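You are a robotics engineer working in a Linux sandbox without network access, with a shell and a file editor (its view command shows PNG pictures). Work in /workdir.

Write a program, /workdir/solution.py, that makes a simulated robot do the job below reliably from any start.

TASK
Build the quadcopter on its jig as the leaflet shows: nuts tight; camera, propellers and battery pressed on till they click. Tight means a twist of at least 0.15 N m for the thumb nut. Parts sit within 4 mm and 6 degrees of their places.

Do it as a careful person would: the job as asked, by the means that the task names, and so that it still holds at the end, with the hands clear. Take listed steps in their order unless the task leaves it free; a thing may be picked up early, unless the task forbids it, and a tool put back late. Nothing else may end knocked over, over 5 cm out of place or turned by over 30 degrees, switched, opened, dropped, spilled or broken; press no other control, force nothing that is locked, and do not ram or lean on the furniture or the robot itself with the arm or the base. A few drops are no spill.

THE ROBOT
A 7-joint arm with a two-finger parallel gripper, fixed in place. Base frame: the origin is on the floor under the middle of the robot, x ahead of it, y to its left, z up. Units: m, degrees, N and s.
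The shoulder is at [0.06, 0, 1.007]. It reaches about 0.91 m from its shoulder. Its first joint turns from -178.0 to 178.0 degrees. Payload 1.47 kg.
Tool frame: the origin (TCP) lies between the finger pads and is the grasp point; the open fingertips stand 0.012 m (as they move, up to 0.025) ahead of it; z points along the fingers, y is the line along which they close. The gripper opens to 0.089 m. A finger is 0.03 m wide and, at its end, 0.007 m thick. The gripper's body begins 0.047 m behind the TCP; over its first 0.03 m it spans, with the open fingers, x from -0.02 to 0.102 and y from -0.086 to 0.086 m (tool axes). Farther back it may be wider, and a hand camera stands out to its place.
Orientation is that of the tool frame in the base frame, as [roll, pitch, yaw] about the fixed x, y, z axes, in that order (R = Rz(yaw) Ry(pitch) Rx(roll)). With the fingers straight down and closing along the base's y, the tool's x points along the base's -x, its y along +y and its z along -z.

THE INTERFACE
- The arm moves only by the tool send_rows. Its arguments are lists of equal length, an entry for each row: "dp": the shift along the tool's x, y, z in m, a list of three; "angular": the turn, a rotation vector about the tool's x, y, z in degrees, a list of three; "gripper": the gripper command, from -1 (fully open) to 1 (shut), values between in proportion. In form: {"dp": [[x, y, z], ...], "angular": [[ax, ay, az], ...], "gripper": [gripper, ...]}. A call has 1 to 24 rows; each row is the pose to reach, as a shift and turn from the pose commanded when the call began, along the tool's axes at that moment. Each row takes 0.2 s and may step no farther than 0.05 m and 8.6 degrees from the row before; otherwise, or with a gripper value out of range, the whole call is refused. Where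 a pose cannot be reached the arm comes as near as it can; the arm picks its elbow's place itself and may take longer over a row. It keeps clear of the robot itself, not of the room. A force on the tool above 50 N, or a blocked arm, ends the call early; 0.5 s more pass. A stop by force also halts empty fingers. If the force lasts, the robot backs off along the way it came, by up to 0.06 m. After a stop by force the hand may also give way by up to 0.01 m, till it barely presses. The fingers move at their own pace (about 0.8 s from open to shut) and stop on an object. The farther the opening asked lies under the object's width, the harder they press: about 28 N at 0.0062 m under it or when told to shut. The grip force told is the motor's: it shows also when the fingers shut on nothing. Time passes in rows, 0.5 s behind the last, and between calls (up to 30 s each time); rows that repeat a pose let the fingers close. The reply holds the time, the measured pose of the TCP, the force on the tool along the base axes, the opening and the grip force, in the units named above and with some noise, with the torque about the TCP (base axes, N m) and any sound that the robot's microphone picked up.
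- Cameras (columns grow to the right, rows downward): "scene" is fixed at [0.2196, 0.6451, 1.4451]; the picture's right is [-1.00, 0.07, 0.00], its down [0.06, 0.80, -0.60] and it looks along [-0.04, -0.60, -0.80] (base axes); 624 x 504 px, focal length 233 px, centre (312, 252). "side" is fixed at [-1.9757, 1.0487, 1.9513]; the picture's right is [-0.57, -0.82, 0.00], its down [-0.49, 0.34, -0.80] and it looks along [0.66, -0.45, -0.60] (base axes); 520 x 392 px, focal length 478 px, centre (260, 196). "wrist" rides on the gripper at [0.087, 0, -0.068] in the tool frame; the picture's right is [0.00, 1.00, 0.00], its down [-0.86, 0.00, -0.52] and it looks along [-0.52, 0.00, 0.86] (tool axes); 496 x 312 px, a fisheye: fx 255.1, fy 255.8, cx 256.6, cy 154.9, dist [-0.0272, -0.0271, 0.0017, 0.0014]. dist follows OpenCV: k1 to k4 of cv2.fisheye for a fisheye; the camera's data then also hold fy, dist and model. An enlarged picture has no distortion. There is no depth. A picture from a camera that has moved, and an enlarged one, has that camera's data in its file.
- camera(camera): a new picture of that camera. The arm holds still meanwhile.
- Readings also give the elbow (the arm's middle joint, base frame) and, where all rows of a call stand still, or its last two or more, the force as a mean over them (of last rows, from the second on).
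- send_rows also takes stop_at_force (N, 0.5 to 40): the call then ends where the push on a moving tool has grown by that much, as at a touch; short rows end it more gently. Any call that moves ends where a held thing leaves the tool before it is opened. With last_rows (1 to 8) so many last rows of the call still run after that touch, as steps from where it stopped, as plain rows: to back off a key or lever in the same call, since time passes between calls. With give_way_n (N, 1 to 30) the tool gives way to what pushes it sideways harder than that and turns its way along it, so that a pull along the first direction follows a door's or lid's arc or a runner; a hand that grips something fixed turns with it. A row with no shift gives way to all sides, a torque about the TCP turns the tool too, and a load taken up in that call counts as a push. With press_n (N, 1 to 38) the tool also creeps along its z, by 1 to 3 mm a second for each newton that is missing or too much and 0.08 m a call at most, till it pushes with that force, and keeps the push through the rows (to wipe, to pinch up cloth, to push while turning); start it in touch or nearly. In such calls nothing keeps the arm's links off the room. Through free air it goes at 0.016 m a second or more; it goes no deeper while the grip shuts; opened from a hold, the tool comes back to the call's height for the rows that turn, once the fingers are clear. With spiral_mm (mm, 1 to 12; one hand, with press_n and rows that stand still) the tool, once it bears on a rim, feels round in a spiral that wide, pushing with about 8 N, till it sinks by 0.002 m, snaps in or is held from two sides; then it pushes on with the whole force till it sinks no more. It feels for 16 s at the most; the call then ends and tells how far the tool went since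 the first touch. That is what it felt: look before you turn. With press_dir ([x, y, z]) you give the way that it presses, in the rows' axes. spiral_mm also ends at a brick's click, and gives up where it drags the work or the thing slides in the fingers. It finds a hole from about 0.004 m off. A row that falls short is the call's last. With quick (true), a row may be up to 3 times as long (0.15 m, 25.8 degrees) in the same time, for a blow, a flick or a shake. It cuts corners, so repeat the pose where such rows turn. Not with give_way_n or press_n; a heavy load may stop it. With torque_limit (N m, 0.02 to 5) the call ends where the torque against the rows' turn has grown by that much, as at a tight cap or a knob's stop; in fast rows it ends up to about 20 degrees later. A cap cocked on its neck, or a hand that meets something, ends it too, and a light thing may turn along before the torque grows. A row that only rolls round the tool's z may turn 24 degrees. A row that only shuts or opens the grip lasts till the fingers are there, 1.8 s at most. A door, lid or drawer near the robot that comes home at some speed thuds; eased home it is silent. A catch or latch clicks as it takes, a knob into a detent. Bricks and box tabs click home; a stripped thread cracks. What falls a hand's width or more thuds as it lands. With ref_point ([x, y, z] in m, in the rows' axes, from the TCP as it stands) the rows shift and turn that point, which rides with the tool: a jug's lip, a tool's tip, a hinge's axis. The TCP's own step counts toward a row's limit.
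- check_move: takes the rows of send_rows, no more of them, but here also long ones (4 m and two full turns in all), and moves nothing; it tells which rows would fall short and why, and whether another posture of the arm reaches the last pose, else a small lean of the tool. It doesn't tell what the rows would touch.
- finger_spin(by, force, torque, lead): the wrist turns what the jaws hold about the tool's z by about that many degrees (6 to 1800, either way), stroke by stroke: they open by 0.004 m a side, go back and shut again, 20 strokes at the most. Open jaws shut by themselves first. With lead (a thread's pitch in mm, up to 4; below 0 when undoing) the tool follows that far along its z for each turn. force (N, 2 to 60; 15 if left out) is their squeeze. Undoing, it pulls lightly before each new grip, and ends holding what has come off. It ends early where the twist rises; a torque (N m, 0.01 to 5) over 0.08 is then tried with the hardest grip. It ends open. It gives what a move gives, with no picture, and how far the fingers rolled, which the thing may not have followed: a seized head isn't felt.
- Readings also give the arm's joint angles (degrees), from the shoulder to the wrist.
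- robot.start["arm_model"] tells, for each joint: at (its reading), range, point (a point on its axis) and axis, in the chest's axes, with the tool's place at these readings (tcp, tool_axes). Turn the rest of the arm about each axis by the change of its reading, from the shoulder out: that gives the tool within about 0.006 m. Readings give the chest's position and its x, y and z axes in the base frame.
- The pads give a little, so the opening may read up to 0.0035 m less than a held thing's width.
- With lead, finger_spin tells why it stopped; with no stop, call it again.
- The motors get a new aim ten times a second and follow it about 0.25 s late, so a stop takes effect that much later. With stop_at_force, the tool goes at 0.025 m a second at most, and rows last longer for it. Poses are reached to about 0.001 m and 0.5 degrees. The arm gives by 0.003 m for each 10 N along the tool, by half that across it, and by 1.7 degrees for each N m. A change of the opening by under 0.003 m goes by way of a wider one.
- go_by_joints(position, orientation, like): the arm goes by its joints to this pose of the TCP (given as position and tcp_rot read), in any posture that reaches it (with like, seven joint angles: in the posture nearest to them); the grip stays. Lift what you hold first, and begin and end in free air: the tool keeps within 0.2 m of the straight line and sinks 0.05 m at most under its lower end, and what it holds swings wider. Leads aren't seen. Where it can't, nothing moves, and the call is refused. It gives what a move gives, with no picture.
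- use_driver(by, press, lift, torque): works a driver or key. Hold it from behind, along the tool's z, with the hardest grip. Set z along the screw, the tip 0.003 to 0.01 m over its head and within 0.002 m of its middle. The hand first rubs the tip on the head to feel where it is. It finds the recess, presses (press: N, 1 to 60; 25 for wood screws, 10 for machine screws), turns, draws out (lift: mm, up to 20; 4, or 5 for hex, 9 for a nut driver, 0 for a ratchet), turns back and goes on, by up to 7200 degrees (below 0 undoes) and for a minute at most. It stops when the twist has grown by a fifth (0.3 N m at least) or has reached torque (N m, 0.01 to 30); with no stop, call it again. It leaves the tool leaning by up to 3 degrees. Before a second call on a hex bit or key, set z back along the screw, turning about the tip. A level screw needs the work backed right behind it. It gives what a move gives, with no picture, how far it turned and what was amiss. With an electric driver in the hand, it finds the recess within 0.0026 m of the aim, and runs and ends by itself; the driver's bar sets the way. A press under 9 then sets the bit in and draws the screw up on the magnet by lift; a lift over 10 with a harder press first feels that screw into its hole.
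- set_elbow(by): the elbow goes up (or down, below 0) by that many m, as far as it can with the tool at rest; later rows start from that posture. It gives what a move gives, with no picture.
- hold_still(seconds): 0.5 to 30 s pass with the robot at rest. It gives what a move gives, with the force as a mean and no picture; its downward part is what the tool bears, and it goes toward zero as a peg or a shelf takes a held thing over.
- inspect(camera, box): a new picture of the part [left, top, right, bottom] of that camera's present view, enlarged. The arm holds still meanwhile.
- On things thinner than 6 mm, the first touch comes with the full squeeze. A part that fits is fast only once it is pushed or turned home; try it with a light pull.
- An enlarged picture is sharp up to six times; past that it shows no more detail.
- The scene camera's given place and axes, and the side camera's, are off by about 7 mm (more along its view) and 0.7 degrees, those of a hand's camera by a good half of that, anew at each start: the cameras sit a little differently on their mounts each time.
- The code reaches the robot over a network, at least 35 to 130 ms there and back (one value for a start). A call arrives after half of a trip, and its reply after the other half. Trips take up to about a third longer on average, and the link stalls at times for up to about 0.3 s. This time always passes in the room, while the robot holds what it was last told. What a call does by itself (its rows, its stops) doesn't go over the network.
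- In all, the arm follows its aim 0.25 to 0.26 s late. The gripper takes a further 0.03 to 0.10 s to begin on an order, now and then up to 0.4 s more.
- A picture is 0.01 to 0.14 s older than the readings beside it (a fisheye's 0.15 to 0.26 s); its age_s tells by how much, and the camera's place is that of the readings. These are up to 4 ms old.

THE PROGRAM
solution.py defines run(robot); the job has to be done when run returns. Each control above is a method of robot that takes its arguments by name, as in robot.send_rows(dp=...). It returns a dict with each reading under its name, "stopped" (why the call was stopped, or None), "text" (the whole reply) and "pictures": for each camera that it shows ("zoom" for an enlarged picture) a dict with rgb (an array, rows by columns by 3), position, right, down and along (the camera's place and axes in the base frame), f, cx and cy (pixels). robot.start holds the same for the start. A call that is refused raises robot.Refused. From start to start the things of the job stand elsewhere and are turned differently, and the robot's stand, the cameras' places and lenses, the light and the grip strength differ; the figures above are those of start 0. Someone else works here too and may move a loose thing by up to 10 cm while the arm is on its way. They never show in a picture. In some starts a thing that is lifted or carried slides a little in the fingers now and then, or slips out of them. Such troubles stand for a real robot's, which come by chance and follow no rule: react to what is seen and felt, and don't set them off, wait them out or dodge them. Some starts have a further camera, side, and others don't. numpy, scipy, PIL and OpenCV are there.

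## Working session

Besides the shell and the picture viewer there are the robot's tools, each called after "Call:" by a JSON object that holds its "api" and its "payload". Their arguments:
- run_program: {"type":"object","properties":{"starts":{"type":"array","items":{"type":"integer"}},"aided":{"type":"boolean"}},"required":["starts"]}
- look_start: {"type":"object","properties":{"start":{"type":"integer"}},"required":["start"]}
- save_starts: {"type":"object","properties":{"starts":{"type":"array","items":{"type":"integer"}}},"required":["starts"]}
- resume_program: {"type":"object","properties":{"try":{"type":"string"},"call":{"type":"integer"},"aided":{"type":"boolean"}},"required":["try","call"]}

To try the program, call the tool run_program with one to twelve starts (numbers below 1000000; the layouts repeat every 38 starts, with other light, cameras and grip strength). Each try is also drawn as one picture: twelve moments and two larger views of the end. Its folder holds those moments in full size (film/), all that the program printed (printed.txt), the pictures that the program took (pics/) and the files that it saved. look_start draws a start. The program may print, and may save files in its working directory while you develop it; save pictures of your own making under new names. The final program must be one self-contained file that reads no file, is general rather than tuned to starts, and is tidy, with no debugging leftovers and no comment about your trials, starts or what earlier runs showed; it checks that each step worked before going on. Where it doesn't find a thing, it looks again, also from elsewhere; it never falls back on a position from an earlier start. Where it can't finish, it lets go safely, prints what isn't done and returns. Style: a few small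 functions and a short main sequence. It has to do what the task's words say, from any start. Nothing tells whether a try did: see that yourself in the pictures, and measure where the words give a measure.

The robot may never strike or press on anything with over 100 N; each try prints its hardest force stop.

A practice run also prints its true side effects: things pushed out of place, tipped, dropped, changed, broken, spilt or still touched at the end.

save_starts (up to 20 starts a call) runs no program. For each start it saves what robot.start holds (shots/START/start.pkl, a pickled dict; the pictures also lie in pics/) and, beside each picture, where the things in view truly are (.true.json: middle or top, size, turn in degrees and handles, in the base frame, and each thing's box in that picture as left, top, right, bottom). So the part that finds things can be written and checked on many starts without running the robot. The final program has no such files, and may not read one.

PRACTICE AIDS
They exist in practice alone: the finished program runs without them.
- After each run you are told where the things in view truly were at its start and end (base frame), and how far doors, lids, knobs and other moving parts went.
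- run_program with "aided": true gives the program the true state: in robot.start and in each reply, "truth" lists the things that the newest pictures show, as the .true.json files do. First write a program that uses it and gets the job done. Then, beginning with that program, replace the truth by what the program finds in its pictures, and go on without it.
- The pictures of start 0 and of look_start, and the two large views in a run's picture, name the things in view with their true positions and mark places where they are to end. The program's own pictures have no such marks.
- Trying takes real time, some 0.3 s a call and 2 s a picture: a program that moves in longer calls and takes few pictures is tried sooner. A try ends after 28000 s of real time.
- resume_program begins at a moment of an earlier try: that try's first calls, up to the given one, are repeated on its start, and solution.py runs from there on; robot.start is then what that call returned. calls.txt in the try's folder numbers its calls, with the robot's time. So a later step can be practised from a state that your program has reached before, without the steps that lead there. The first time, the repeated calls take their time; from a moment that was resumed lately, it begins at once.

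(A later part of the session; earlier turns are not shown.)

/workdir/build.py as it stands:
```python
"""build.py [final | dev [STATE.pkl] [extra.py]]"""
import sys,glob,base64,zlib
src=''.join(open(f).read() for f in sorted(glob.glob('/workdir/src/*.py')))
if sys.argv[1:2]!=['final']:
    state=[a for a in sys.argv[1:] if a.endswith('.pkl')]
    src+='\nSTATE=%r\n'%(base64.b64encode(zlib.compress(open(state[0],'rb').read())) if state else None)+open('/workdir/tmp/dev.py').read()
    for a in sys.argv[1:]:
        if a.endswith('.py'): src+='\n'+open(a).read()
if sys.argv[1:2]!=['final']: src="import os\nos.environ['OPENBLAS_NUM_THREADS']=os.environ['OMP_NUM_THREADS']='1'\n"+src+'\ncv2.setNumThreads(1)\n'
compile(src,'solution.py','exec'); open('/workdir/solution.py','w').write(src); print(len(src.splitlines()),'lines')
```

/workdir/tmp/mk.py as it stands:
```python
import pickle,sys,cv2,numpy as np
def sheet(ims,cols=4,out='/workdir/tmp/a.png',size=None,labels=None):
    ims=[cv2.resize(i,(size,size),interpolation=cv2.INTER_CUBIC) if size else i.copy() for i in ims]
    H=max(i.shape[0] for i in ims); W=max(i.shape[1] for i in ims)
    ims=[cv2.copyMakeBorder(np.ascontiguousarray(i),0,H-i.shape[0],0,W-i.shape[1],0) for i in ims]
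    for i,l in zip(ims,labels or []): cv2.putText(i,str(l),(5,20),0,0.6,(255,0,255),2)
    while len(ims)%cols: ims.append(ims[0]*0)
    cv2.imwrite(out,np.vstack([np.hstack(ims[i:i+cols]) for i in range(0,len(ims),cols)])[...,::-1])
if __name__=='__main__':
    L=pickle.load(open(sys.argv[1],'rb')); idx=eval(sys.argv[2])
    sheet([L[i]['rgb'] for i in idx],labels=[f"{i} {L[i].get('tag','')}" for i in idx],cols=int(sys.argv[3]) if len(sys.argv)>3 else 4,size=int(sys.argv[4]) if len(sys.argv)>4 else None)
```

```bash
cd /workdir && cat tmp/dev.py tmp/exp.py tmp/lg tmp/ed.py tmp/vs.py tmp/lib.py; ls runs | tail -30; df -h /workdir
```

```text
# ---- development logging
import sys,pickle,time,base64,zlib,traceback,resource,builtins
np.set_printoptions(precision=2,suppress=True,linewidth=200)
KINDS={k.name:k for k in [JIG,*CARDS,*SEARCH_ORDER]}
class D: stept=0; patience=750; calls=0; t=0; pics=0; log=None; job=None; truth=None; sheet=[]; n=0; limit=16; t0=time.time(); views=[]
def log(*a): builtins.print('%4d %6.1f'%(D.calls,D.t),*a,file=D.log,flush=True)
def print(*a):
    log('!!',*a); builtins.print(D.calls,*a); D.n+=1
    if D.n>D.limit: raise KeyboardInterrupt
class Spy:
    def __init__(s,r): s.r=r; s.start=r.start; s.Refused=r.Refused
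    def __getattr__(s,name):
        def f(**k):
            try: r=getattr(s.r,name)(**k)
            except Exception as e: log('REFUSED',name,e); raise
            D.calls+=1; D.t=r.get('time_s',D.t); o={a:b for a,b in k.items() if a not in('dp','angular','gripper','press_dir')}
            if D.stept and D.t-D.stept>D.patience: log('TOO LONG'); raise KeyboardInterrupt
            if r.get('truth'): D.truth=r['truth']
            if name in('inspect','camera'): D.pics+=1; return r
            extra=[l for l in r['text'].splitlines() if not re.match(r'(time_s|position|tcp_rot|ft_force|moment|opening|grip_force|joint angles|elbow|chest|joints allow|mean force)',l)]
            log('  .',name[:9],len(k.get('dp',())),o if name!='go_by_joints' else '','z%.1f'%(r['position'][2]*1000),'j%.0f,%.0f,%.0f'%tuple(r['joint angles'][k] for k in (0,1,6)),'F',r['ft_force'],'M',r['moment'],'o%.1f'%(r['opening']*1000),'g%.0f'%r['grip_force'],'STOP '+r['stopped'].replace('the force on the tool changed by as much as was asked','touch').replace("; the commanded pose now lies on the row's line, as far along as the tool got",'').replace('stopped in ','')[:110] if r['stopped'] else '',' | '.join(e for e in extra if not e.startswith('stopped in'))[:300])
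            return r
        return f
def ps(T): return '%s %s'%(T[:3,3].round(2),turn_of(T).round(1))
def over(v,items,label):
    im=(255*(v.rgb/255.)**.7).astype(np.uint8)
    for sh,T in items:
        k,out,ci,co=sh.outline(carry(inv(T),v.eye))
        for u in v.project(sh.points[k],T)[::2]:
            if abs(u).max()<5000: cv2.circle(im,(int(u[0]*16),int(u[1]*16)),10,(0,255,0),-1,cv2.LINE_AA,4)
    cv2.putText(im,'%d %s'%(v.index,label),(4,16),0,.55,(255,0,255),2); cv2.imwrite('v%03d.jpg'%v.index,im[...,::-1],[1,88])
def safe(f,*a):
    try: return f and f(*a)
    except Exception: log('DEVBUG',traceback.format_exc()[-300:])
def wrapm(cls,name,after=None,before=None):
    f=getattr(cls,name)
    def g(s,*a,**k):
        b=safe(before,s,*a); r=f(s,*a,**k); safe(after,s,r,b,*a)
        return r
    setattr(cls,name,g)
def things_of(sc): return [(t.kind.name,t.T.copy(),t.loose,t.parked) for t in sc.things]
def _pic(s,r,b,*a): D.last=r
wrapm(Arm,'picture',_pic)
def _snap(s,v,b,*a,**k):
    v.index=D.pics; D.view=v; p=dict(D.last); p['rgb']=cv2.imencode('.png',p['rgb'])[1]
    h=D.job.hands
    pickle.dump(dict(picture=p,gains=v.gains,T=v.T,mount=s.arm.mount,tool=s.arm.T,opening=s.arm.opening,things=things_of(s.scene) if s.scene else [],held=(h.thing.kind.name,h.held) if h.thing else None,call=D.calls),open('p%03d.pkl'%v.index,'wb'))
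wrapm(Eyes,'snap',_snap)
def tru(t):
    tr=D.truth['things'] if isinstance(D.truth,dict) else D.truth
    if not tr: return ''
    x=min(tr,key=lambda x:np.linalg.norm(np.array(x['centre'])*1000-t.middle)); d=np.array(x['centre'])*1000-t.middle
    return 'TRUE d%s t%s y%.0f'%(d.round(1),x.get('tilt'),(x['yaw']-bearing(t.T[:3,0])+45)%90-45) if np.linalg.norm(d)<20 else ''
def desc(t): return '%s fit%.2f at%s t%.0f %s'%(t.kind.name,getattr(t,'fit',0),carry(inv(D.job.scene.jig.T),t.middle).round(),tilt_of(t.T),tru(t))
def _upd(s,r,b,views,*a,**k):
    for v in views: over(v,[(t.shape,t.T) for t in s.things if t.kind not in CARDS and v.shows(t.skin).any()],'update')
    now=set(s.things)
    for t in now-set(b): log('   + found',desc(t))
    for t in set(b)-now: log('   - lost',desc(t))
wrapm(Scene,'update',_upd,lambda s,*a,**k:list(s.things))
wrapm(Eyes,'find',lambda s,r,b,*a:log('find',desc(r[0]),[v.index for v in r[1]]))
wrapm(Eyes,'calibrate',lambda s,r,b,*a:(log('calibrated',ps(inv(HAND_CAMERA)@s.arm.mount),ps(s.scene.jig.T)),[over(v,[(JIG.shape,s.scene.jig.T)],'cal') for v in r]))
wrapm(Scene,'confirm',lambda s,r,b,t,vs,v:(log('confirm',r,v.index,ps(inv(b)@t.T)),over(v,[(t.shape,t.T)],'confirm')),lambda s,t,*a:t.T.copy())
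def gs(g):
    h,l=heading_and_lean(g.G); pl=(pose(turn=(0,0,-h))@pose(l))[:3,3]
    return 'w%.0f m%.2f drop%.1f pitch%.0f roll%.0f tip%s'%(g.faces.width,g.merit,g.drop,pl[1],pl[0],carry(g.G,(0,0,tip_reach(g.faces.width))).round(1))
wrapm(Hands,'pick',None,lambda s,t,g,*a:log('pick',t.kind.name,gs(g),'to',carry(inv(s.scene.jig.T),g.goal[:3,3]).round()))
def heldinfo(s,b):
    P=s.grip.frame[:3,3]; o=''
    for T,f in s.fits: H=inv(s.arm.T)@T; o+=' | %.2f d%s r%s'%(f,(carry(H,P)-carry(b,P)).round(1),turn_of(H@inv(b)).round(1))
    return o+' '+tru(Thing(s.thing.kind,s.part))
wrapm(Hands,'measure_held',lambda s,r,b,*a:(log('held',D.view.index,'%.2f'%r,heldinfo(s,b)),over(D.view,[(s.thing.shape,s.arm.T@s.held)],'held')),lambda s,*a:s.held.copy())
wrapm(Hands,'insert',lambda s,r,b,goal,*a:log('inserted',ps(inv(goal)@s.arm.T@s.held)))
wrapm(Hands,'feel_to',lambda s,r,b,*a:log('   left %.1f'%r))
def save(job,name):
    sc=job.scene
    pickle.dump(dict(call=D.calls,things=things_of(sc),gains=job.eyes.gains,mount=job.arm.mount,frame=sc.backdrop.frame,
      heights=sc.backdrop.heights.astype(np.int16),clear=sc.clear.heights.astype(np.int16),grip=job.arm.grip),open(name,'wb'))
D.seen=set()
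def _do(s):
    n=min(set(range(len(STEPS)))-set(s.built))
    if n not in D.seen: D.seen.add(n); D.stept=D.t; log('==== STEP',n,STEPS[n].kind.name,'real %.0f cpu %.0f mem %.0f'%(time.time()-D.t0,time.process_time(),resource.getrusage(0).ru_maxrss/1e3)); save(s,'state%02d.pkl'%n)
def _done(s,r,b):
    if not r: return
    n,t=list(s.built.items())[-1]; step=STEPS[n]; log('BUILT',t.kind.name,min((ps(inv(s.seat(step)@W)@t.T) for W in sorted(t.kind.twins,key=lambda W:np.abs(s.seat(step)@W-t.T).sum())[:1])),tru(t))
wrapm(Job,'advance',_done,_do)
wrapm(Job,'check_frame',lambda s,r,b:log('frame',sorted(s.built)))
wrapm(Hands,'turn_nut',lambda s,r,b,by,*a:log('turned %.0f of %.0f'%(r,by),a,'M %.2f'%s.arm.twist))
wrapm(Hands,'tighten',lambda s,r,b,*a:log('TIGHT',r),lambda s,*a:setattr(D,'stept',D.t))
wrapm(Hands,'shove',None,lambda s,t,a,w:log('SHOVE',desc(t),w,heading_and_lean(a)))
wrapm(Hands,'rub',lambda s,r,b,*a:log('rub',a,(s.arm.T-b)[:3,3].round(1)),lambda s,*a:s.arm.T)
wrapm(Hands,'lower',lambda s,r,b,goal,step:log('lowered',r,'%.1f'%s.height_over(goal)))
wrapm(Arm,'unfold',lambda s,r,b,*a:log('UNFOLD',b,s.reply['joint angles']),lambda s,*a:s.reply['joint angles'])
def _final(s):
    if not s.scene or s.hands.thing or len(s.built)<14: return
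    try:
        for k in (12,13):
            t=s.built[k]; vs=s.eyes.two_looks(t.middle,40); log('final nut',ps(inv(s.seat(STEPS[k]))@shifted(s.seat(STEPS[k]),(refine(t.shape,t.T,vs,FREE,s.scene.around(t))[0]-s.seat(STEPS[k]))[:3,3])),tru(t))
        for v in s.eyes.two_looks(carry(s.scene.jig.T,(0,0,30)),135): over(v,[],'end'); log('end picture',v.index)
    except Trouble as e: log(e)
wrapm(Job,'withdraw',None,_final)
wrapm(Eyes,'survey',lambda s,r,b:(log('==== CLEAR',[desc(t) for t in s.scene.in_the_way()],'missing',[k.name for k in SEARCH_ORDER if s.scene.missing(k)]),save(D.job,'stateC.pkl')))
wrapm(Scene,'seated',lambda s,r,b,t,v,*a:(log('check',t.kind.name,r,'%.2f %.2f'%s.check[1:],ps(inv(b)@s.check[0]),D.view.index,tru(t)),[over(w,[(t.shape,s.check[0])],'seat') for w in v]),lambda s,t,*a:t.T.copy())
wrapm(Hands,'set_down',lambda s,r,b,*a:log('parked',desc(s.scene.things[-1])))
def _init(s,r,b,*a): D.job=s
wrapm(Job,'__init__',_init)
_run=run
def run(robot):
    D.log=open('out.txt','w'); robot=Spy(robot); D.truth=robot.start.get('truth')
    try: _run(robot)
    except (Exception,KeyboardInterrupt): log(traceback.format_exc()); builtins.print(traceback.format_exc()[-120:])
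    log('END real %.0f cpu %.0f'%(time.time()-D.t0,time.process_time()))
D.limit=30
def lay(job,kind,turns,thing=None):
    global ways_to_lie
    old=ways_to_lie
    def ways(thing):
        w=pose(turn=turns); lowest=carry(w,kind.shape.corners)[...,2].min(1)
        yield shifted(w,-carry(w,kind.shape.middle)*[1,1,0]-np.outer(lowest,UP))
    job.recover()
    thing,views=job.eyes.find(kind,thing); ways_to_lie=ways
    try: g=parking_grip(thing,job.scene)
    finally: ways_to_lie=old
    log('LAY',kind.name,turns,g and gs(g))
    if not g: return None
    job.hands.pick(thing,g,views); job.hands.set_down(g.goal); D.stept=D.t
    vs=job.eyes.two_looks(thing.middle,thing.shape.radius+50); job.scene.update(vs,afresh=thing); log('LAID',desc(thing),thing in job.scene.things,[v.index for v in vs])
    return thing
def attempt(f):
    D.stept=D.t
    try: return f()
    except Trouble as e: log('TROUBLE',e)
def upright(job,kind):
    for _ in range(5):
        job.recover(); t,v=job.eyes.find(kind,min(job.scene.loose(kind),key=lambda t:t.T[2,2],default=None))
        if tilt_of(t.T)<20: return log('UPRIGHT',desc(t))
        job.park(t,v)
def _run(robot):
    job=Job(robot); job.keep_trying(job.eyes.survey,3); job.build(2)
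    Y=PROPELLERS['yellow']
    t=None
    for a in 118,112,105:
        t=t or attempt(lambda:lay(job,Y,[(0,a,0),(0,-a,0)]))
    if t:
        for o in job.scene.loose(Y): o.tries=0 if o is t else 4
        for _ in range(2):
            r=attempt(lambda:(job.recover(),job.fit(STEPS[14]))); log('FLIPPED PROP',r,job.arm.clicked,desc(t))
            if r and r[1]: break
    attempt(lambda:lay(job,BATTERY,[(90,0,0),(-90,0,0)])); attempt(lambda:lay(job,BATTERY,[(180,0,0)])); attempt(lambda:upright(job,BATTERY))
    attempt(lambda:lay(job,BATTERY,[(0,90,0),(0,-90,0)])); attempt(lambda:upright(job,BATTERY))
    R=PROPELLERS['red']
    def edge():
        t,v=job.eyes.find(R); job.park(t,v); t,v=job.eyes.find(R,t)
        a=job.arm
        for h in 0,180:
            G=at(24,0,0.6,h)@FLIP@pose(turn=(7,0,0))@at(z=-tip_reach(14))
            if np.isfinite(ease(t.T@G)): break
        G=shifted(G,1.2*UP); a.travel(t.T@G@at(z=-32),job.scene.room(),opening=22); job.hands.feel_to(t.T@G,3); a.fingers(0); log('edge',a.opening)
        if a.opening<5: a.line(shifted(a.T,2.5*UP),step=2)
        job.hands.let_go(); t,v=job.eyes.find(R,t); return tilt_of(t.T)>60
    for _ in range(3):
        if attempt(edge): attempt(lambda:upright(job,R)); break
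    for k in SPEED_BOARD,FLIGHT_BOARD,TOP:
        t=None
        for a in 118,110,103:
            t=t or attempt(lambda:lay(job,k,[(0,a,0),(0,-a,0)]))
#!/bin/bash
grep -v '^ *[0-9]* *[0-9.]*   \. ' /workdir/runs/$1/out.txt | cut -c1-${2:-170}
def sub(p,a,b):
    p='/workdir/src/'+p+'.py' if '/' not in p else p
    s=open(p).read(); assert s.count(a)==1,(p,s.count(a),a); open(p,'w').write(s.replace(a,b))
def func(p,name,new):
    """replace a def (top-level or method) by new text"""
    import ast
    p='/workdir/src/'+p+'.py'; s=open(p).read(); L=s.split('\n')
    n=[n for n in ast.walk(ast.parse(s)) if isinstance(n,(ast.FunctionDef,ast.ClassDef)) and n.name==name]; assert len(n)==1,(name,len(n)); n=n[0]
    a=min([n.lineno]+[d.lineno for d in n.decorator_list])-1
    L[a:n.end_lineno]=new.strip('\n').split('\n') if new.strip() else []
    open(p,'w').write('\n'.join(L))
import sys,cv2
sys.path.insert(0,'/workdir/tmp')
from mk import sheet
ims=[cv2.imread('/workdir/runs/%s/v%03d.jpg'%(sys.argv[1],i))[...,::-1] for i in eval(sys.argv[2])]
sheet(ims,cols=int(sys.argv[3]) if len(sys.argv)>3 else 3,size=int(sys.argv[4]) if len(sys.argv)>4 else None)
import pickle,sys,time,os
sys.path.insert(0,'/workdir/tmp')
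from mk import sheet
for _f in ('a_geom','b_parts','c_arm','d_vision','e_bench','f_grips','g_hands','h_job'):
    if os.path.exists(f'/workdir/src/{_f}.py'): exec(compile(open(f'/workdir/src/{_f}.py').read(),_f,'exec'))
np.set_printoptions(precision=2,suppress=True,linewidth=150)
STARTS=(0,1,2,4,5,6,7,8,9,10,11)
def pics(s): return pickle.load(open(f'/workdir/runs/008_start{s}/log.pkl','rb'))
def start(s): return pickle.load(open(f'/workdir/shots/{s}/start.pkl','rb'))
def overlay(v,items,scale=1,gamma=.75):
    im=cv2.resize(v.rgb,None,fx=scale,fy=scale,interpolation=cv2.INTER_CUBIC); im=(255*(im/255.)**gamma).astype(np.uint8)
    for sh,T in items:
        k,out,ci,co=sh.outline(carry(inv(T),v.eye))
        for u,a,b in zip((v.project(sh.points[k],T)+.5)*scale-.5,ci,co):
            if abs(u).max()<5000: cv2.circle(im,(int(u[0]*16),int(u[1]*16)),6,(0,255,0) if a!=b else (255,0,255),-1,cv2.LINE_AA,4)
    return im
PAL=np.array([(0,0,0),(90,120,150),(190,170,110),(30,30,30),(150,150,150),(255,255,255),(0,0,0),(0,0,80),(255,0,0),(255,120,0),(200,150,0),(0,0,0),(255,255,0),(0,200,0),(0,200,200),(0,60,255),(160,0,255)],np.uint8)
def classes(v):
    p=v.planes.astype(int).copy(); p[0]=60; p[6]=0; p[7]=0; p[11]=0; im=PAL[p.argmax(0)]; im[p.argmax(0)==0]=(255,150,255); return im
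KINDS={k.name:k for k in [JIG,*CARDS,*SEARCH_ORDER]}
def rd(run): return run if '/' in run else '/workdir/runs/'+run
def pk(run,i): return pickle.load(open(f'{rd(run)}/p{i:03d}.pkl','rb'))
def view(run,i,holding=False):
    d=pk(run,i); p=dict(d['picture']); p['rgb']=cv2.imdecode(p['rgb'],1); v=View(p,d['T'].copy(),d['gains']); v.d=d; v.index=i
    v.in_front=[(finger_solids(d['opening']),d['tool'])]
    if not d['held']: v.hidden|=v.mask(*v.in_front[0])
    return v
def state(run,name='C',things=None):
    st=pickle.load(open(f'{rd(run)}/state{name}.pkl','rb')); sc=Scene.__new__(Scene); sc.things=[]
    for n,T,l,p in things or st['things']: t=Thing(KINDS[n],T,l); t.parked=p; sc.things.append(t)
    sc.jig=sc.things[0]; sc.table=sc.jig.T[2,3]-8; sc.backdrop=Relief(st['frame'],st['heights'].astype(np.float32)); sc.clear=Relief(st['frame'],st['clear'].astype(np.float32)); sc.bare=Relief(st['frame'],0*sc.clear.heights); sc.elbow_room=Relief(st['frame'],cv2.distanceTransform(np.uint8(sc.backdrop.heights<120),cv2.DIST_L2,5)); sc.st=st; sc.reserve()
    return sc
def ps(T): return '%s %s'%(T[:3,3].round(2),turn_of(T).round(1))
def gs(g):
    if not g: return 'None'
    h,l=heading_and_lean(g.G); pl=(pose(turn=(0,0,-h))@pose(l))[:3,3]
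    return 'w%.0f m%.2f drop%.1f pitch%.0f roll%.0f tip%s'%(g.faces.width,g.merit,g.drop,pl[1],pl[0],carry(g.G,(0,0,tip_reach(g.faces.width))).round(1))
018_start12
018_start13
018_start14
018_start15
018_start16
018_start17
018_start18
018_start19
018_start2
018_start3
020_start0
020_start1
020_start12
020_start18
020_start4
020_start5
020_start6
020_start7
021_start40
021_start41
021_start43
021_start46
021_start47
021_start48
021_start49
021_start51
021_start53
021_start57
022_start41
022_start53
Filesystem      Size  Used Avail Use% Mounted on
/dev/vda        252G   11G   71G  14% /
```

```bash
cd /workdir && python build.py final && tail -n 45 runs/022_start41/out.txt | cut -c1-220; echo; tmp/lg 022_start53 200 | sed -n '20,140p'
```

```text
2019 lines
 155  277.6   . send_rows 22 {} z800.6 j82,25,-99 F [-0.1, 0.6, 0.1] M [0.01, 0.01, 0.03] o21.8 g0  
 156  277.6 confirm True 52 [-0.04  0.02 -0.16] [0.6 0.  0. ]
 157  279.0   . send_rows 3 {'stop_at_force': 5} z792.0 j83,27,-97 F [-0.1, 0.6, -0.2] M [0.02, 0.0, 0.0] o21.8 g0  
 158  280.1   . send_rows 3 {'stop_at_force': 5} z784.5 j84,28,-96 F [1.4, 0.0, 0.4] M [0.02, -0.01, 0.0] o21.8 g0  
 159  282.7   . send_rows 10 {'stop_at_force': 3} z773.4 j84,31,-95 F [-0.1, 0.6, 0.2] M [0.03, 0.0, 0.02] o21.8 g0  
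 159  282.7    left -0.4
 160  283.9   . send_rows 2 {} z773.4 j84,31,-97 F [0.7, -0.6, 0.4] M [-0.05, -0.02, 0.01] o13.2 g26  
 161  285.0   . send_rows 3 {} z784.5 j83,29,-99 F [-0.2, 0.4, 0.1] M [0.0, -0.03, 0.01] o13.2 g27  
 162  290.1   . send_rows 22 {} z824.5 j102,31,31 F [-1.0, -0.5, -0.5] M [0.0, -0.04, 0.02] o13.2 g27  
 163  294.4   . send_rows 19 {} z810.2 j118,46,133 F [0.0, -1.0, 0.4] M [0.01, -0.02, 0.0] o13.2 g27  
 164  294.4 held 53 0.30  | 0.70 d[-0.2  0.1 -0.2] r[ 1.  -0.5  0.8] | 0.77 d[-0.1 -0.2 -0.3] r[4.8 1.  3.1] TRUE d[0.8 0.  0.6] t105 y-3
 165  297.4   . send_rows 11 {'stop_at_force': 2.5} z796.2 j117,48,133 F [0.1, 0.7, 0.2] M [-0.02, -0.02, 0.01] o13.2 g27 STOP row 11: touch 
 165  297.4    left 2.8
 166  299.0   . send_rows 2 {} z796.1 j117,48,133 F [-0.4, 0.6, -0.4] M [0.02, -0.01, 0.0] o21.4 g0  
 167  300.2   . send_rows 3 {} z803.5 j118,48,133 F [-0.7, -0.1, -0.7] M [0.02, 0.0, -0.04] o21.4 g0  
 168  301.2   . send_rows 2 {} z821.4 j118,46,132 F [0.2, -0.3, -0.4] M [0.02, -0.01, -0.02] o21.4 g0  
 168  301.2 parked yellow propeller fit1.02 at[  20. -356.   44.] t105 
 168  301.2 LAID yellow propeller fit1.02 at[  20. -356.   44.] t105  True []
 168  301.2 Traceback (most recent call last):
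  File "solution.py", line 2133, in run
    try: _run(robot)
         ~~~~^^^^^^^
  File "solution.py", line 2171, in _run
    r=attempt(lambda:(job.recover(),job.fit(STEPS[14]))); log('FLIPPED PROP',r,job.arm.clicked,desc(t))
  File "solution.py", line 2155, in attempt
    try: return f()
                ~^^
  File "solution.py", line 2171, in <lambda>
    r=attempt(lambda:(job.recover(),job.fit(STEPS[14]))); log('FLIPPED PROP',r,job.arm.clicked,desc(t))
                                    ~~~~~~~^^^^^^^^^^^
  File "solution.py", line 1942, in fit
    self.scene.seated(motor, self.eyes.two_looks(carry(motor.T, (-10, 0, 15)), 45), 5)
    ~~~~~~~~~~~~~~~~~^^^^^^^^^^^^^^^^^^^^^^^^^^^^^^^^^^^^^^^^^^^^^^^^^^^^^^^^^^^^^^^^^
  File "solution.py", line 2061, in g
    b=safe(before,s,*a); r=f(s,*a,**k); safe(after,s,r,b,*a)
                           ~^^^^^^^^^^
  File "solution.py", line 1149, in seated
    T, found = fit(thing.T, spread=SEATED, reaches=(10, 7, 5, 3, 2))
               ~~~^^^^^^^^^^^^^^^^^^^^^^^^^^^^^^^^^^^^^^^^^^^^^^^^^^
  File "solution.py", line 877, in refine
    J, offset, merit, weight = (np.concatenate(column) for column in zip(*rows))
    ^^^^^^^^^^^^^^^^^^^^^^^^
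ValueError: not enough values to unpack (expected 4, got 0)

 168  301.2 END real 360 cpu 80

  59   90.9    + found camera fit1.05 at[211. 153.   5.] t6 
  59   90.9    + found top plate fit1.00 at[-54. 334.  12.] t0 TRUE d[ 0.1  0.2 -0.7] t0 y-0
  59   90.9 ==== CLEAR ['yellow motor arm fit0.91 at[ 9. 57. 15.] t0 TRUE d[-0.1 -0.3  0.4] t0 y-0', 'bottom plate fit0.90 at[-119. -102.   20.] t9 TRUE d[0.2 0.3 0.4] t9 y0'] missing []
  59   90.9 ==== STEP 0 bottom plate real 106 cpu 21 mem 332
  63  112.8 find yellow motor arm fit0.90 at[ 9. 57. 15.] t0 TRUE d[-0.1 -0.5  0.1] t0 y-0 [28, 29]
  63  112.8 pick yellow motor arm w14 m0.81 drop0.0 pitch0 roll0 tip[-46.    0.    0.3] to [174.  27.  -8.]
  65  117.6 confirm True 30 [ 0.03 -0.06 -0.14] [-0.2  0.1 -0. ]
  68  123.0    left 1.2
  73  134.5 held 31 0.21  | 0.80 d[-0.1 -0.  -0.2] r[-0.  -0.2 -0.2] | 0.81 d[-0.3 -0.   0. ] r[ 0.  -0.3 -0.2] TRUE d[-0.2  0.2 -0. ] t0 y0
  74  137.6    left 2.8
  77  140.9 parked yellow motor arm fit0.90 at[164.  64.   7.] t0 TRUE d[ 0.1  0.3 -0.2] t0 y0
  84  150.7 find bottom plate fit1.00 at[-119. -102.   21.] t9 TRUE d[-0.1  0.5 -0.1] t9 y0 [32, 33]
  84  150.7 pick bottom plate w5 m0.77 drop0.0 pitch0 roll0 tip[44.  0. 20.] to [ 0.  0. 10.]
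  86  156.6 confirm True 34 [ 0.06  0.02 -0.14] [-0.   0.1  0.1]
  89  161.7    left 0.5
  93  168.4 held 35 0.14  | 0.87 d[-0.   0.   0.1] r[ 0.  -0.3 -0.3] | 0.87 d[-0.1  0.1  0.2] r[ 0.  -0.2 -0.3] TRUE d[-0.1  0.1  0. ] t0 y-1
  98  175.9    left 1.5
  98  175.9 lowered True 0.3
  98  175.9 inserted [-0.43 -0.43  0.41] [-0.   0.1 -0. ]
 106  186.2 check bottom plate True 0.87 0.87 [-0.21 -0.26  0.49] [ 0.  -0.  -0.1] 37 TRUE d[-0.4  0.4 -0.1] t0 y-0
 106  186.2 BUILT bottom plate [-0.21 -0.26 -0.  ] [ 0.  -0.  -0.1] TRUE d[-0.4  0.4 -0.1] t0 y-0
 106  186.2 ==== STEP 1 yellow motor arm real 199 cpu 27 mem 488
 110  193.0 find yellow motor arm fit0.97 at[164.  64.   7.] t0 TRUE d[0.2 0.6 0.4] t0 y-0 [38, 39]
 110  193.0 pick yellow motor arm w14 m0.92 drop0.0 pitch0 roll0 tip[-60.   0.   3.] to [-67. -76.  12.]
 112  196.3 confirm True 40 [ 0.12 -0.    0.27] [-0.1 -0.  -0. ]
 115  201.4    left 0.3
 119  206.9 held 41 0.19  | 0.75 d[ 0.2 -0.1  0.1] r[ 0.2 -0.3 -0.2] | 0.75 d[ 0.2 -0.1  0. ] r[ 0.3 -0.3 -0.2] TRUE d[-0.1  0.4  0.8] t0 y-0
 124  213.9    left 2.1
 124  213.9 lowered True 0.2
 124  213.9 inserted [-0.01 -0.71  0.1 ] [ 0.1  0.1 -0.1]
 132  224.6 check yellow motor arm True 0.82 0.82 [-0.18 -0.67  0.34] [ 0.  -0.  -0.1] 43 TRUE d[0.7 0.4 0.4] t0 y-0
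 132  224.6 BUILT yellow motor arm [-0.18 -0.67 -0.  ] [ 0.  -0.  -0.1] TRUE d[0.7 0.4 0.4] t0 y-0
 136  230.8 find yellow propeller fit1.04 at[-149. -397.   -3.] t1 TRUE d[ 0.7  0.1 -0.7] t0 y0 [44, 45]
 136  230.8 LAY yellow propeller [(0, 118, 0), (0, -118, 0)] None
 140  239.3 find yellow propeller fit1.05 at[ -61. -191.    2.] t1 TRUE d[-0.   0.6 -0.3] t0 y-1 [46, 47]
 140  239.3 LAY yellow propeller [(0, 112, 0), (0, -112, 0)] None
 144  246.9 find yellow propeller fit1.05 at[ -62. -191.    2.] t0 TRUE d[-0.1  0.4 -0.2] t0 y-1 [48, 49]
 144  246.9 LAY yellow propeller [(0, 105, 0), (0, -105, 0)] w14 m-3.83 drop0.0 pitch-55 roll0 tip[-9.2  0.  13.1]
 144  246.9 pick yellow propeller w14 m-3.83 drop0.0 pitch-55 roll0 tip[-9.2  0.  13.1] to [ -31. -161.   45.]
 147  256.1 confirm True 50 [-0.12 -0.12 -0.11] [-0.2  0.  -0. ]
 150  261.2    left 0.9
 155  272.0 held 51 0.08  | 0.85 d[0.1 0.  0. ] r[-0.2 -0.7  0. ] | 0.87 d[0.3 0.  0. ] r[-0.2 -1.  -0. ] TRUE d[-0.1 -0.  -0.1] t105 y2
 156  275.0    left 3.7
 159  278.4 parked yellow propeller fit1.05 at[ -28. -164.   44.] t105 
 164  287.5 LAID yellow propeller fit0.91 at[  -2. -202.    2.] t2 TRUE d[-0.   0.1  0.3] t180 y-4 True [52, 53]
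 168  295.7 check yellow motor arm True 0.81 0.78 [ 0.1  -0.14  0.23] [-0. -0.  0.] 55 TRUE d[0.5 0.3 0.5] t0 y-0
 172  302.3 find yellow propeller fit1.03 at[  -3. -202.    2.] t1 TRUE d[-0.1 -0.1 -0.3] t180 y-4 [56, 57]
 172  302.3 pick yellow propeller w14 m-0.64 drop0.1 pitch0 roll-15 tip[-9.  -0.   4.5] to [ -16. -236.   -2.]
 175  310.4 confirm True 58 [ 0.06 -0.07 -0.06] [-0.2 -0.2  0.1]
 178  315.8    left 0.8
 182  320.7 held 59 0.78  | 0.53 d[-0.3 -0.4 -0.3] r[-0.8  0.  -2.1] | 0.76 d[-0.  -0.5 -0.6] r[ 7.   2.5 -4.1] TRUE d[0.2 0.  0.5] t167 y-5
 183  323.8    left 4.7
 186  327.1 parked yellow propeller fit1.03 at[ -16. -236.    2.] t0 TRUE d[-1.1 -0.8  0.3] t180 y-4
 186  327.1 FLIPPED PROP (None, None) False yellow propeller fit1.03 at[ -16. -236.    2.] t0 TRUE d[-1.1 -0.8  0.3] t180 y-4
 191  334.0 check yellow motor arm True 0.70 0.69 [ 0.11 -0.24  0.57] [ 0.  -0.  -0.1] 61 TRUE d[0.4 0.2 0.5] t0 y0
 195  340.8 find yellow propeller fit1.04 at[ -15. -236.    2.] t1 TRUE d[-0.4 -0.3 -0.2] t180 y-4 [62, 63]
 195  340.8 pick yellow propeller w14 m1.19 drop0.0 pitch0 roll0 tip[0.  0.  1.8] to [-67. -75.  34.]
 197  345.3 confirm True 64 [0.02 0.05 0.05] [ 0.5 -0.   0.1]
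 200  350.4    left 0.1
 204  357.6 held 65 0.56  | 0.43 d[-0.3  0.2 -0.3] r[-0.2 -0.1 -0.8] | 0.76 d[-0.  -0.1 -0.6] r[-1.3  2.9 -5.1] TRUE d[ 0.   0.8 -0.1] t179 y-4
 209  365.4    left 3.0
 209  365.4 lowered True 1.2
 209  365.4 inserted [ 0.16 -0.61  1.2 ] [-0.4  0.   0.2]
 210  367.0    left 6.6
 211  369.1    left 8.5
 214  375.6 rub (2.2,) [ 0.  -0.1  0. ]
 215  377.6    left 8.1
 222  388.1    left 7.6
 226  395.4    left 9.8
 230  403.1    left 12.1
 231  404.5 TROUBLE the yellow propeller is not in its seat
 231  404.5 FLIPPED PROP None False yellow propeller fit1.04 at[-67. -75.  39.] t0 TRUE d[-2.3 -1.   0.3] t180 y-4
 236  412.0 check bottom plate True 0.85 0.85 [0.15 0.   0.31] [-0. -0.  0.] 67 TRUE d[-0.3 -0.5 -0.1] t0 y-0
 240  419.2 check yellow motor arm True 0.74 0.76 [-0.39  1.8   0.38] [ 0.  -0.   0.7] 69 TRUE d[-0.3 -0.3  0.5] t0 y0
 240  419.2 frame [0, 1]
 244  426.2 find battery fit1.01 at[-163.  303.    7.] t6  [70, 71]
 244  426.2 LAY battery [(90, 0, 0), (-90, 0, 0)] w54 m-3.41 drop0.0 pitch-36 roll6 tip[ 0.1 -0.5 12.7]
 244  426.2 pick battery w54 m-3.41 drop0.0 pitch-36 roll6 tip[ 0.1 -0.5 12.7] to [156.  80.   7.]
 246  430.1 confirm True 72 [-0.09  0.   -0.05] [ 0.1 -0.  -0. ]
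 249  435.2    left 0.8
 253  442.4 held 73 0.83  | 0.28 d[-0.3  0.  -0.3] r[-0.1 -0.1  0.2] | 0.49 d[ 0.7 -0.2  0.4] r[-6.8  3.6 -0.8] 
 254  445.4    left 4.4
 257  448.7 parked battery fit1.01 at[164.  88.   7.] t90 
 264  459.7 LAID battery fit1.02 at[164.  89.   7.] t90  True [74, 75]
 268  466.9 find battery fit1.02 at[164.  89.   7.] t90  [76, 77]
 268  466.9 LAY battery [(180, 0, 0)] w54 m-6.27 drop0.0 pitch-126 roll0 tip[0.  3.5 9.5]
 268  466.9 pick battery w54 m-6.27 drop0.0 pitch-126 roll0 tip[0.  3.5 9.5] to [176.  88.  16.]
 272  473.1 confirm True 78 [-0.01 -0.04 -0.03] [ 0. -0.  0.]
 275  478.2    left -1.1
 281  488.1 held 79 0.77  | 0.48 d[-0.2 -0.  -0.3] r[ 0.4 -0.8 -0.2] | 0.61 d[-0.1 -0.8 -0. ] r[-0.9 -1.8 -0.7] 
 282  491.1    left 3.4
 285  494.4 parked battery fit1.02 at[176.  88.   4.] t180 
 292  506.6 LAID battery fit1.05 at[176.  87.   4.] t180  True [80, 81]
 296  513.8 find battery fit1.04 at[176.  87.   5.] t179  [82, 83]
 296  513.8 pick battery w54 m-3.74 drop0.0 pitch-126 roll0 tip[0.  5.3 8.1] to [172. -72.   7.]
 298  518.6 confirm False 84 [0. 0. 0.] [-0.  0.  0.]
 298  518.6 TROUBLE the battery has moved
 303  527.5 find battery fit1.03 at[176.  88.   5.] t179  [85, 86]
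 303  527.5 LAY battery [(0, 90, 0), (0, -90, 0)] w30 m-3.61 drop0.0 pitch-145 roll-0 tip[ 2.8 -0.   8. ]
 303  527.5 pick battery w30 m-3.61 drop0.0 pitch-145 roll-0 tip[ 2.8 -0.   8. ] to [  -1. -163.   24.]
 305  531.8 confirm True 87 [0.08 0.01 0.2 ] [-0.5 -0.2  0. ]
 308  536.8    left 0.6
 312  543.4 held 88 0.41  | 0.52 d[ 0.3 -0.   0.3] r[-0.3 -0.3 -0.2] | 0.58 d[-0.6 -0.1 -0.2] r[-0.  -3.7 -0.1] 
 313  546.4    left 4.9
 316  549.7 parked battery fit1.03 at[  -4. -152.   24.] t90 
 321  556.9 LAID battery fit1.01 at[  -5. -152.   25.] t90  True [89, 90]
 325  562.6 find battery fit0.99 at[  -6. -152.   25.] t89  [91, 92]
 325  562.6 pick battery w30 m0.05 drop1.0 pitch45 roll0 tip[ 7.4  0.  19.4] to [   8. -260.   -2.]
 330  575.1 confirm True 93 [ 0.45  0.26 -0.01] [-0.2  0.   0.5]
 333  580.0    left -1.1
 337  586.4 held 94 0.38  | 0.72 d[ 0.3 -0.   0.2] r[ 0.2 -0.3 -0.5] | 0.78 d[ 0.7 -0.   0.5] r[ 0.2 -1.4 -0.5] 
 338  588.9    left 5.8
 341  592.2 parked battery fit0.99 at[   8. -260.    9.] t0 
 346  600.9 find battery fit1.00 at[   9. -259.   10.] t3  [95, 96]
 346  600.9 UPRIGHT battery fit1.00 at[   9. -259.   10.] t3 
 350  608.7 find red propeller fit1.03 at[-166. -295.   -3.] t0 TRUE d[ 0.8  0.2 -0.8] t0 y0 [97, 98]
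 350  608.7 pick red propeller w14 m0.97 drop0.0 pitch0 roll0 tip[0.  0.  1.8] to [  -4. -152.   -2.]
 352  613.6 confirm True 99 [-0.14  0.24 -0.26] [1.  0.1 0.1]
 355  618.7    left 0.2
 359  624.1 held 100 0.10  | 0.84 d[-0.  -0.1 -0. ] r[ 0.2 -0.3 -0.2] | 0.84 d[ 0.  -0.1 -0.1] r[ 2.5 -0.1 -0.3] TRUE d[-0.4 -0.5 -0.2] t1 y0
 360  627.2    left 3.9
```

```bash
cd /workdir && cat tmp/rt.py; cat tmp/fake.py | head -80; python tmp/vs.py 022_start53 "[82,83,84,46,56,64,65,62,63]" 3 520
```

```text
import sys; sys.path.insert(0,'/workdir/tmp')
from lib import *
import collections
run='021_start49'
d=pk(run,190); sc=state(run,'15',d['things']); t=[t for t in sc.loose() if t.kind.name=='red propeller' and t.middle[1]>650][0]
arm=Arm.__new__(Arm); arm.T=d['tool']; arm.opening=89; arm.wrist=-43
room=sc.room()
print('posture now',posture(arm.T))
for k in range(6):
    t.tries=k; g=parking_grip(t,sc); goal=t.T@g.G@at(z=-32)
    print(gs(g),posture(goal),heading_and_lean(goal),bool(arm.route(goal,room,opening=22)))
    a2=Arm.__new__(Arm); a2.T=shifted(t.T@g.G,12*UP); a2.opening=13; a2.wrist=posture(a2.T)[2]
    held=inv(g.G); end=shifted(g.goal,14*UP)@inv(held)
    print('   carry',posture(a2.T),posture(end),bool(a2.route(end,sc.room(t),carry(held,t.shape.skin))))
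    if k==0 and 0:
      for extra in (0,-360,360):
        p=np.array(between(shifted(a2.T,30*UP),shifted(end,30*UP),45,extra)); f,s,r=posture(p); print(extra,f.astype(int),s.round(),r.round())
import inspect
def why(self,goal,room,load=NOTHING,opening=None):
    fingers = [finger_points(round(width))[::2] for width in np.linspace(self.opening, opening or self.opening, 3)]
    before, after, points = (np.vstack([BODY_POINTS, load[::2], *some]) for some in (fingers[:1], fingers[2:], fingers))
    def raised(T, inward, height):
        T = shifted(T, (room.middle - T[:3, 3]) * [inward, inward, 0])
        return shifted(T, UP * max(0, room.middle[2] + height - carry(T, points)[:, 2].min()))
    C=collections.Counter()
    for first, last in sorted(itertools.product((0, 0.15, 0.3, 0.6, 1), repeat=2), key=sum):
        for extra, height in itertools.product((0, -360, 360), (40, 55, 70, 90, 115)):
            A, B = raised(self.T, first, height), raised(goal, last, height)
            rise, rest = between(self.T, A), between(A, B, 45, extra) + between(B, goal)
            fine, stretch, rolls = posture(np.array(rise + rest))
            rolls = np.unwrap(rolls, period=360); rolls += 360 * round((self.wrist - rolls[0]) / 360)
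            C[(extra,)+tuple(int(x) for x in (np.abs(rolls).max() < max(186, abs(rolls[0]) + 3), stretch.max() < 645,(fine | (stretch > 600))[2:].all(),room.wide.gap(np.array([A, *between(A, B, 12, extra, 3)]), points).min() > 8,(not first or room.near.gap(np.array(between(self.T, A, 6)), before).min() > -1),(not last or room.near.gap(np.array(between(B, goal, 6)), after).min() > -1)))]+=1
    return C
for k in range(12):
    t.tries=k%3; g=parking_grip(t,sc); goal=t.T@g.G@at(z=-32)
    if not arm.route(goal,room,opening=22): print('GO',posture(goal),why(arm,goal,room,opening=22).most_common(9))
    a2=Arm.__new__(Arm); a2.T=shifted(t.T@g.G,12*UP); a2.opening=13; a2.wrist=posture(a2.T)[2]
    held=inv(g.G); end=shifted(g.goal,14*UP)@inv(held)
    if not a2.route(end,sc.room(t),carry(held,t.shape.skin)): print('CARRY',posture(a2.T),posture(end),why(a2,end,sc.room(t),carry(held,t.shape.skin)).most_common(9))
"""kinematic smoke test of the job logic, with vision stubbed"""
import sys,pickle,random; sys.path.insert(0,'/workdir/tmp')
from lib import *
random.seed(int(sys.argv[2])); P=float(sys.argv[3])
class Fake:
    class Refused(Exception): pass
    def __init__(s):
        s.start=start(0); s.T=shifted(pointing_down(0),(420,0,1000)); s.o=89; s.n=0; s.t=0; s.j1=0; s.w=0; s.total=0
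    def reply(s,stopped=None,text=''):
        s.n+=1; r=posture(s.T)[2]; s.w=s.w+wrap(r-s.w)
        return {'position':s.T[:3,3]/1000,'tcp_rot':Rotation.from_matrix(s.T[:3,:3]).as_euler('xyz',degrees=True),'opening':s.o/1000,'grip_force':25,'ft_force':[0,0,3.0*(random.random()<.1)],'moment':[0,0,0],
          'joint angles':[170 if random.random()<.01 else 0,0,0,0,0,0,s.w],'text':text,'stopped':stopped,'elbow':[.06,0,1.3]}
    def send_rows(s,dp,angular,gripper,**k):
        assert 1<=len(dp)<=24,len(dp); A=s.T; prev=np.eye(4); s.t+=.5+.2*len(dp); stop=None
        for d,a in zip(dp,angular):
            R=pose(np.array(d)*1000,a); lim=24 if not np.any(d) and not np.any(a[:2]) else 8.6
            assert distance(R,prev)<=50 and angle_between(R,prev)<=lim,(distance(R,prev),angle_between(R,prev)); prev=R; s.T=A@R; s.w=s.w+wrap(posture(s.T)[2]-s.w)
            if 'stop_at_force' in k and random.random()<P/5: stop='touch'; break
            if k.get('torque_limit',0)>.205 and random.random()<.3: stop='torque'; break
        s.o=max((1-gripper[-1])/2*89,WIDTH[0] if gripper[-1]==1 else 0)
        return s.reply(stop,'heard: snap' if k.get('stop_at_force',0)>8 and random.random()<.4 else '')
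    def go_by_joints(s,position,orientation,like): s.T=pose(np.array(position)*1000,Rotation.from_euler('xyz',orientation,degrees=True).as_rotvec(degrees=True)); s.w=posture(s.T)[2]; return s.reply()
    def set_elbow(s,by): return s.reply()
WIDTH=[0]
_pick=Hands.pick
def pick(s,t,g,v): WIDTH[0]=g.faces.width; print('pick',t.kind.name,gs(g)); return _pick(s,t,g,v)
Hands.pick=pick
class V: 
    def __init__(s,T): s.eye=(T@HAND_CAMERA)[:3,3]
Eyes.snap=lambda s,*a,**k:V(s.arm.T)
def survey(s): s.scene=state(sys.argv[1]); s.arm.note(s.arm.robot.reply()); return True
Eyes.survey=survey; Scene.update=lambda *a,**k:None; Scene.confirm=lambda *a:random.random()>P; Scene.seated=lambda *a:random.random()>P
Eyes.study=lambda s,t:s.two_looks(t.middle,t.shape.radius+42)
Hands.measure_held=lambda s:0
r=Fake(); run(r); print('calls',r.n,'time',r.t)
```

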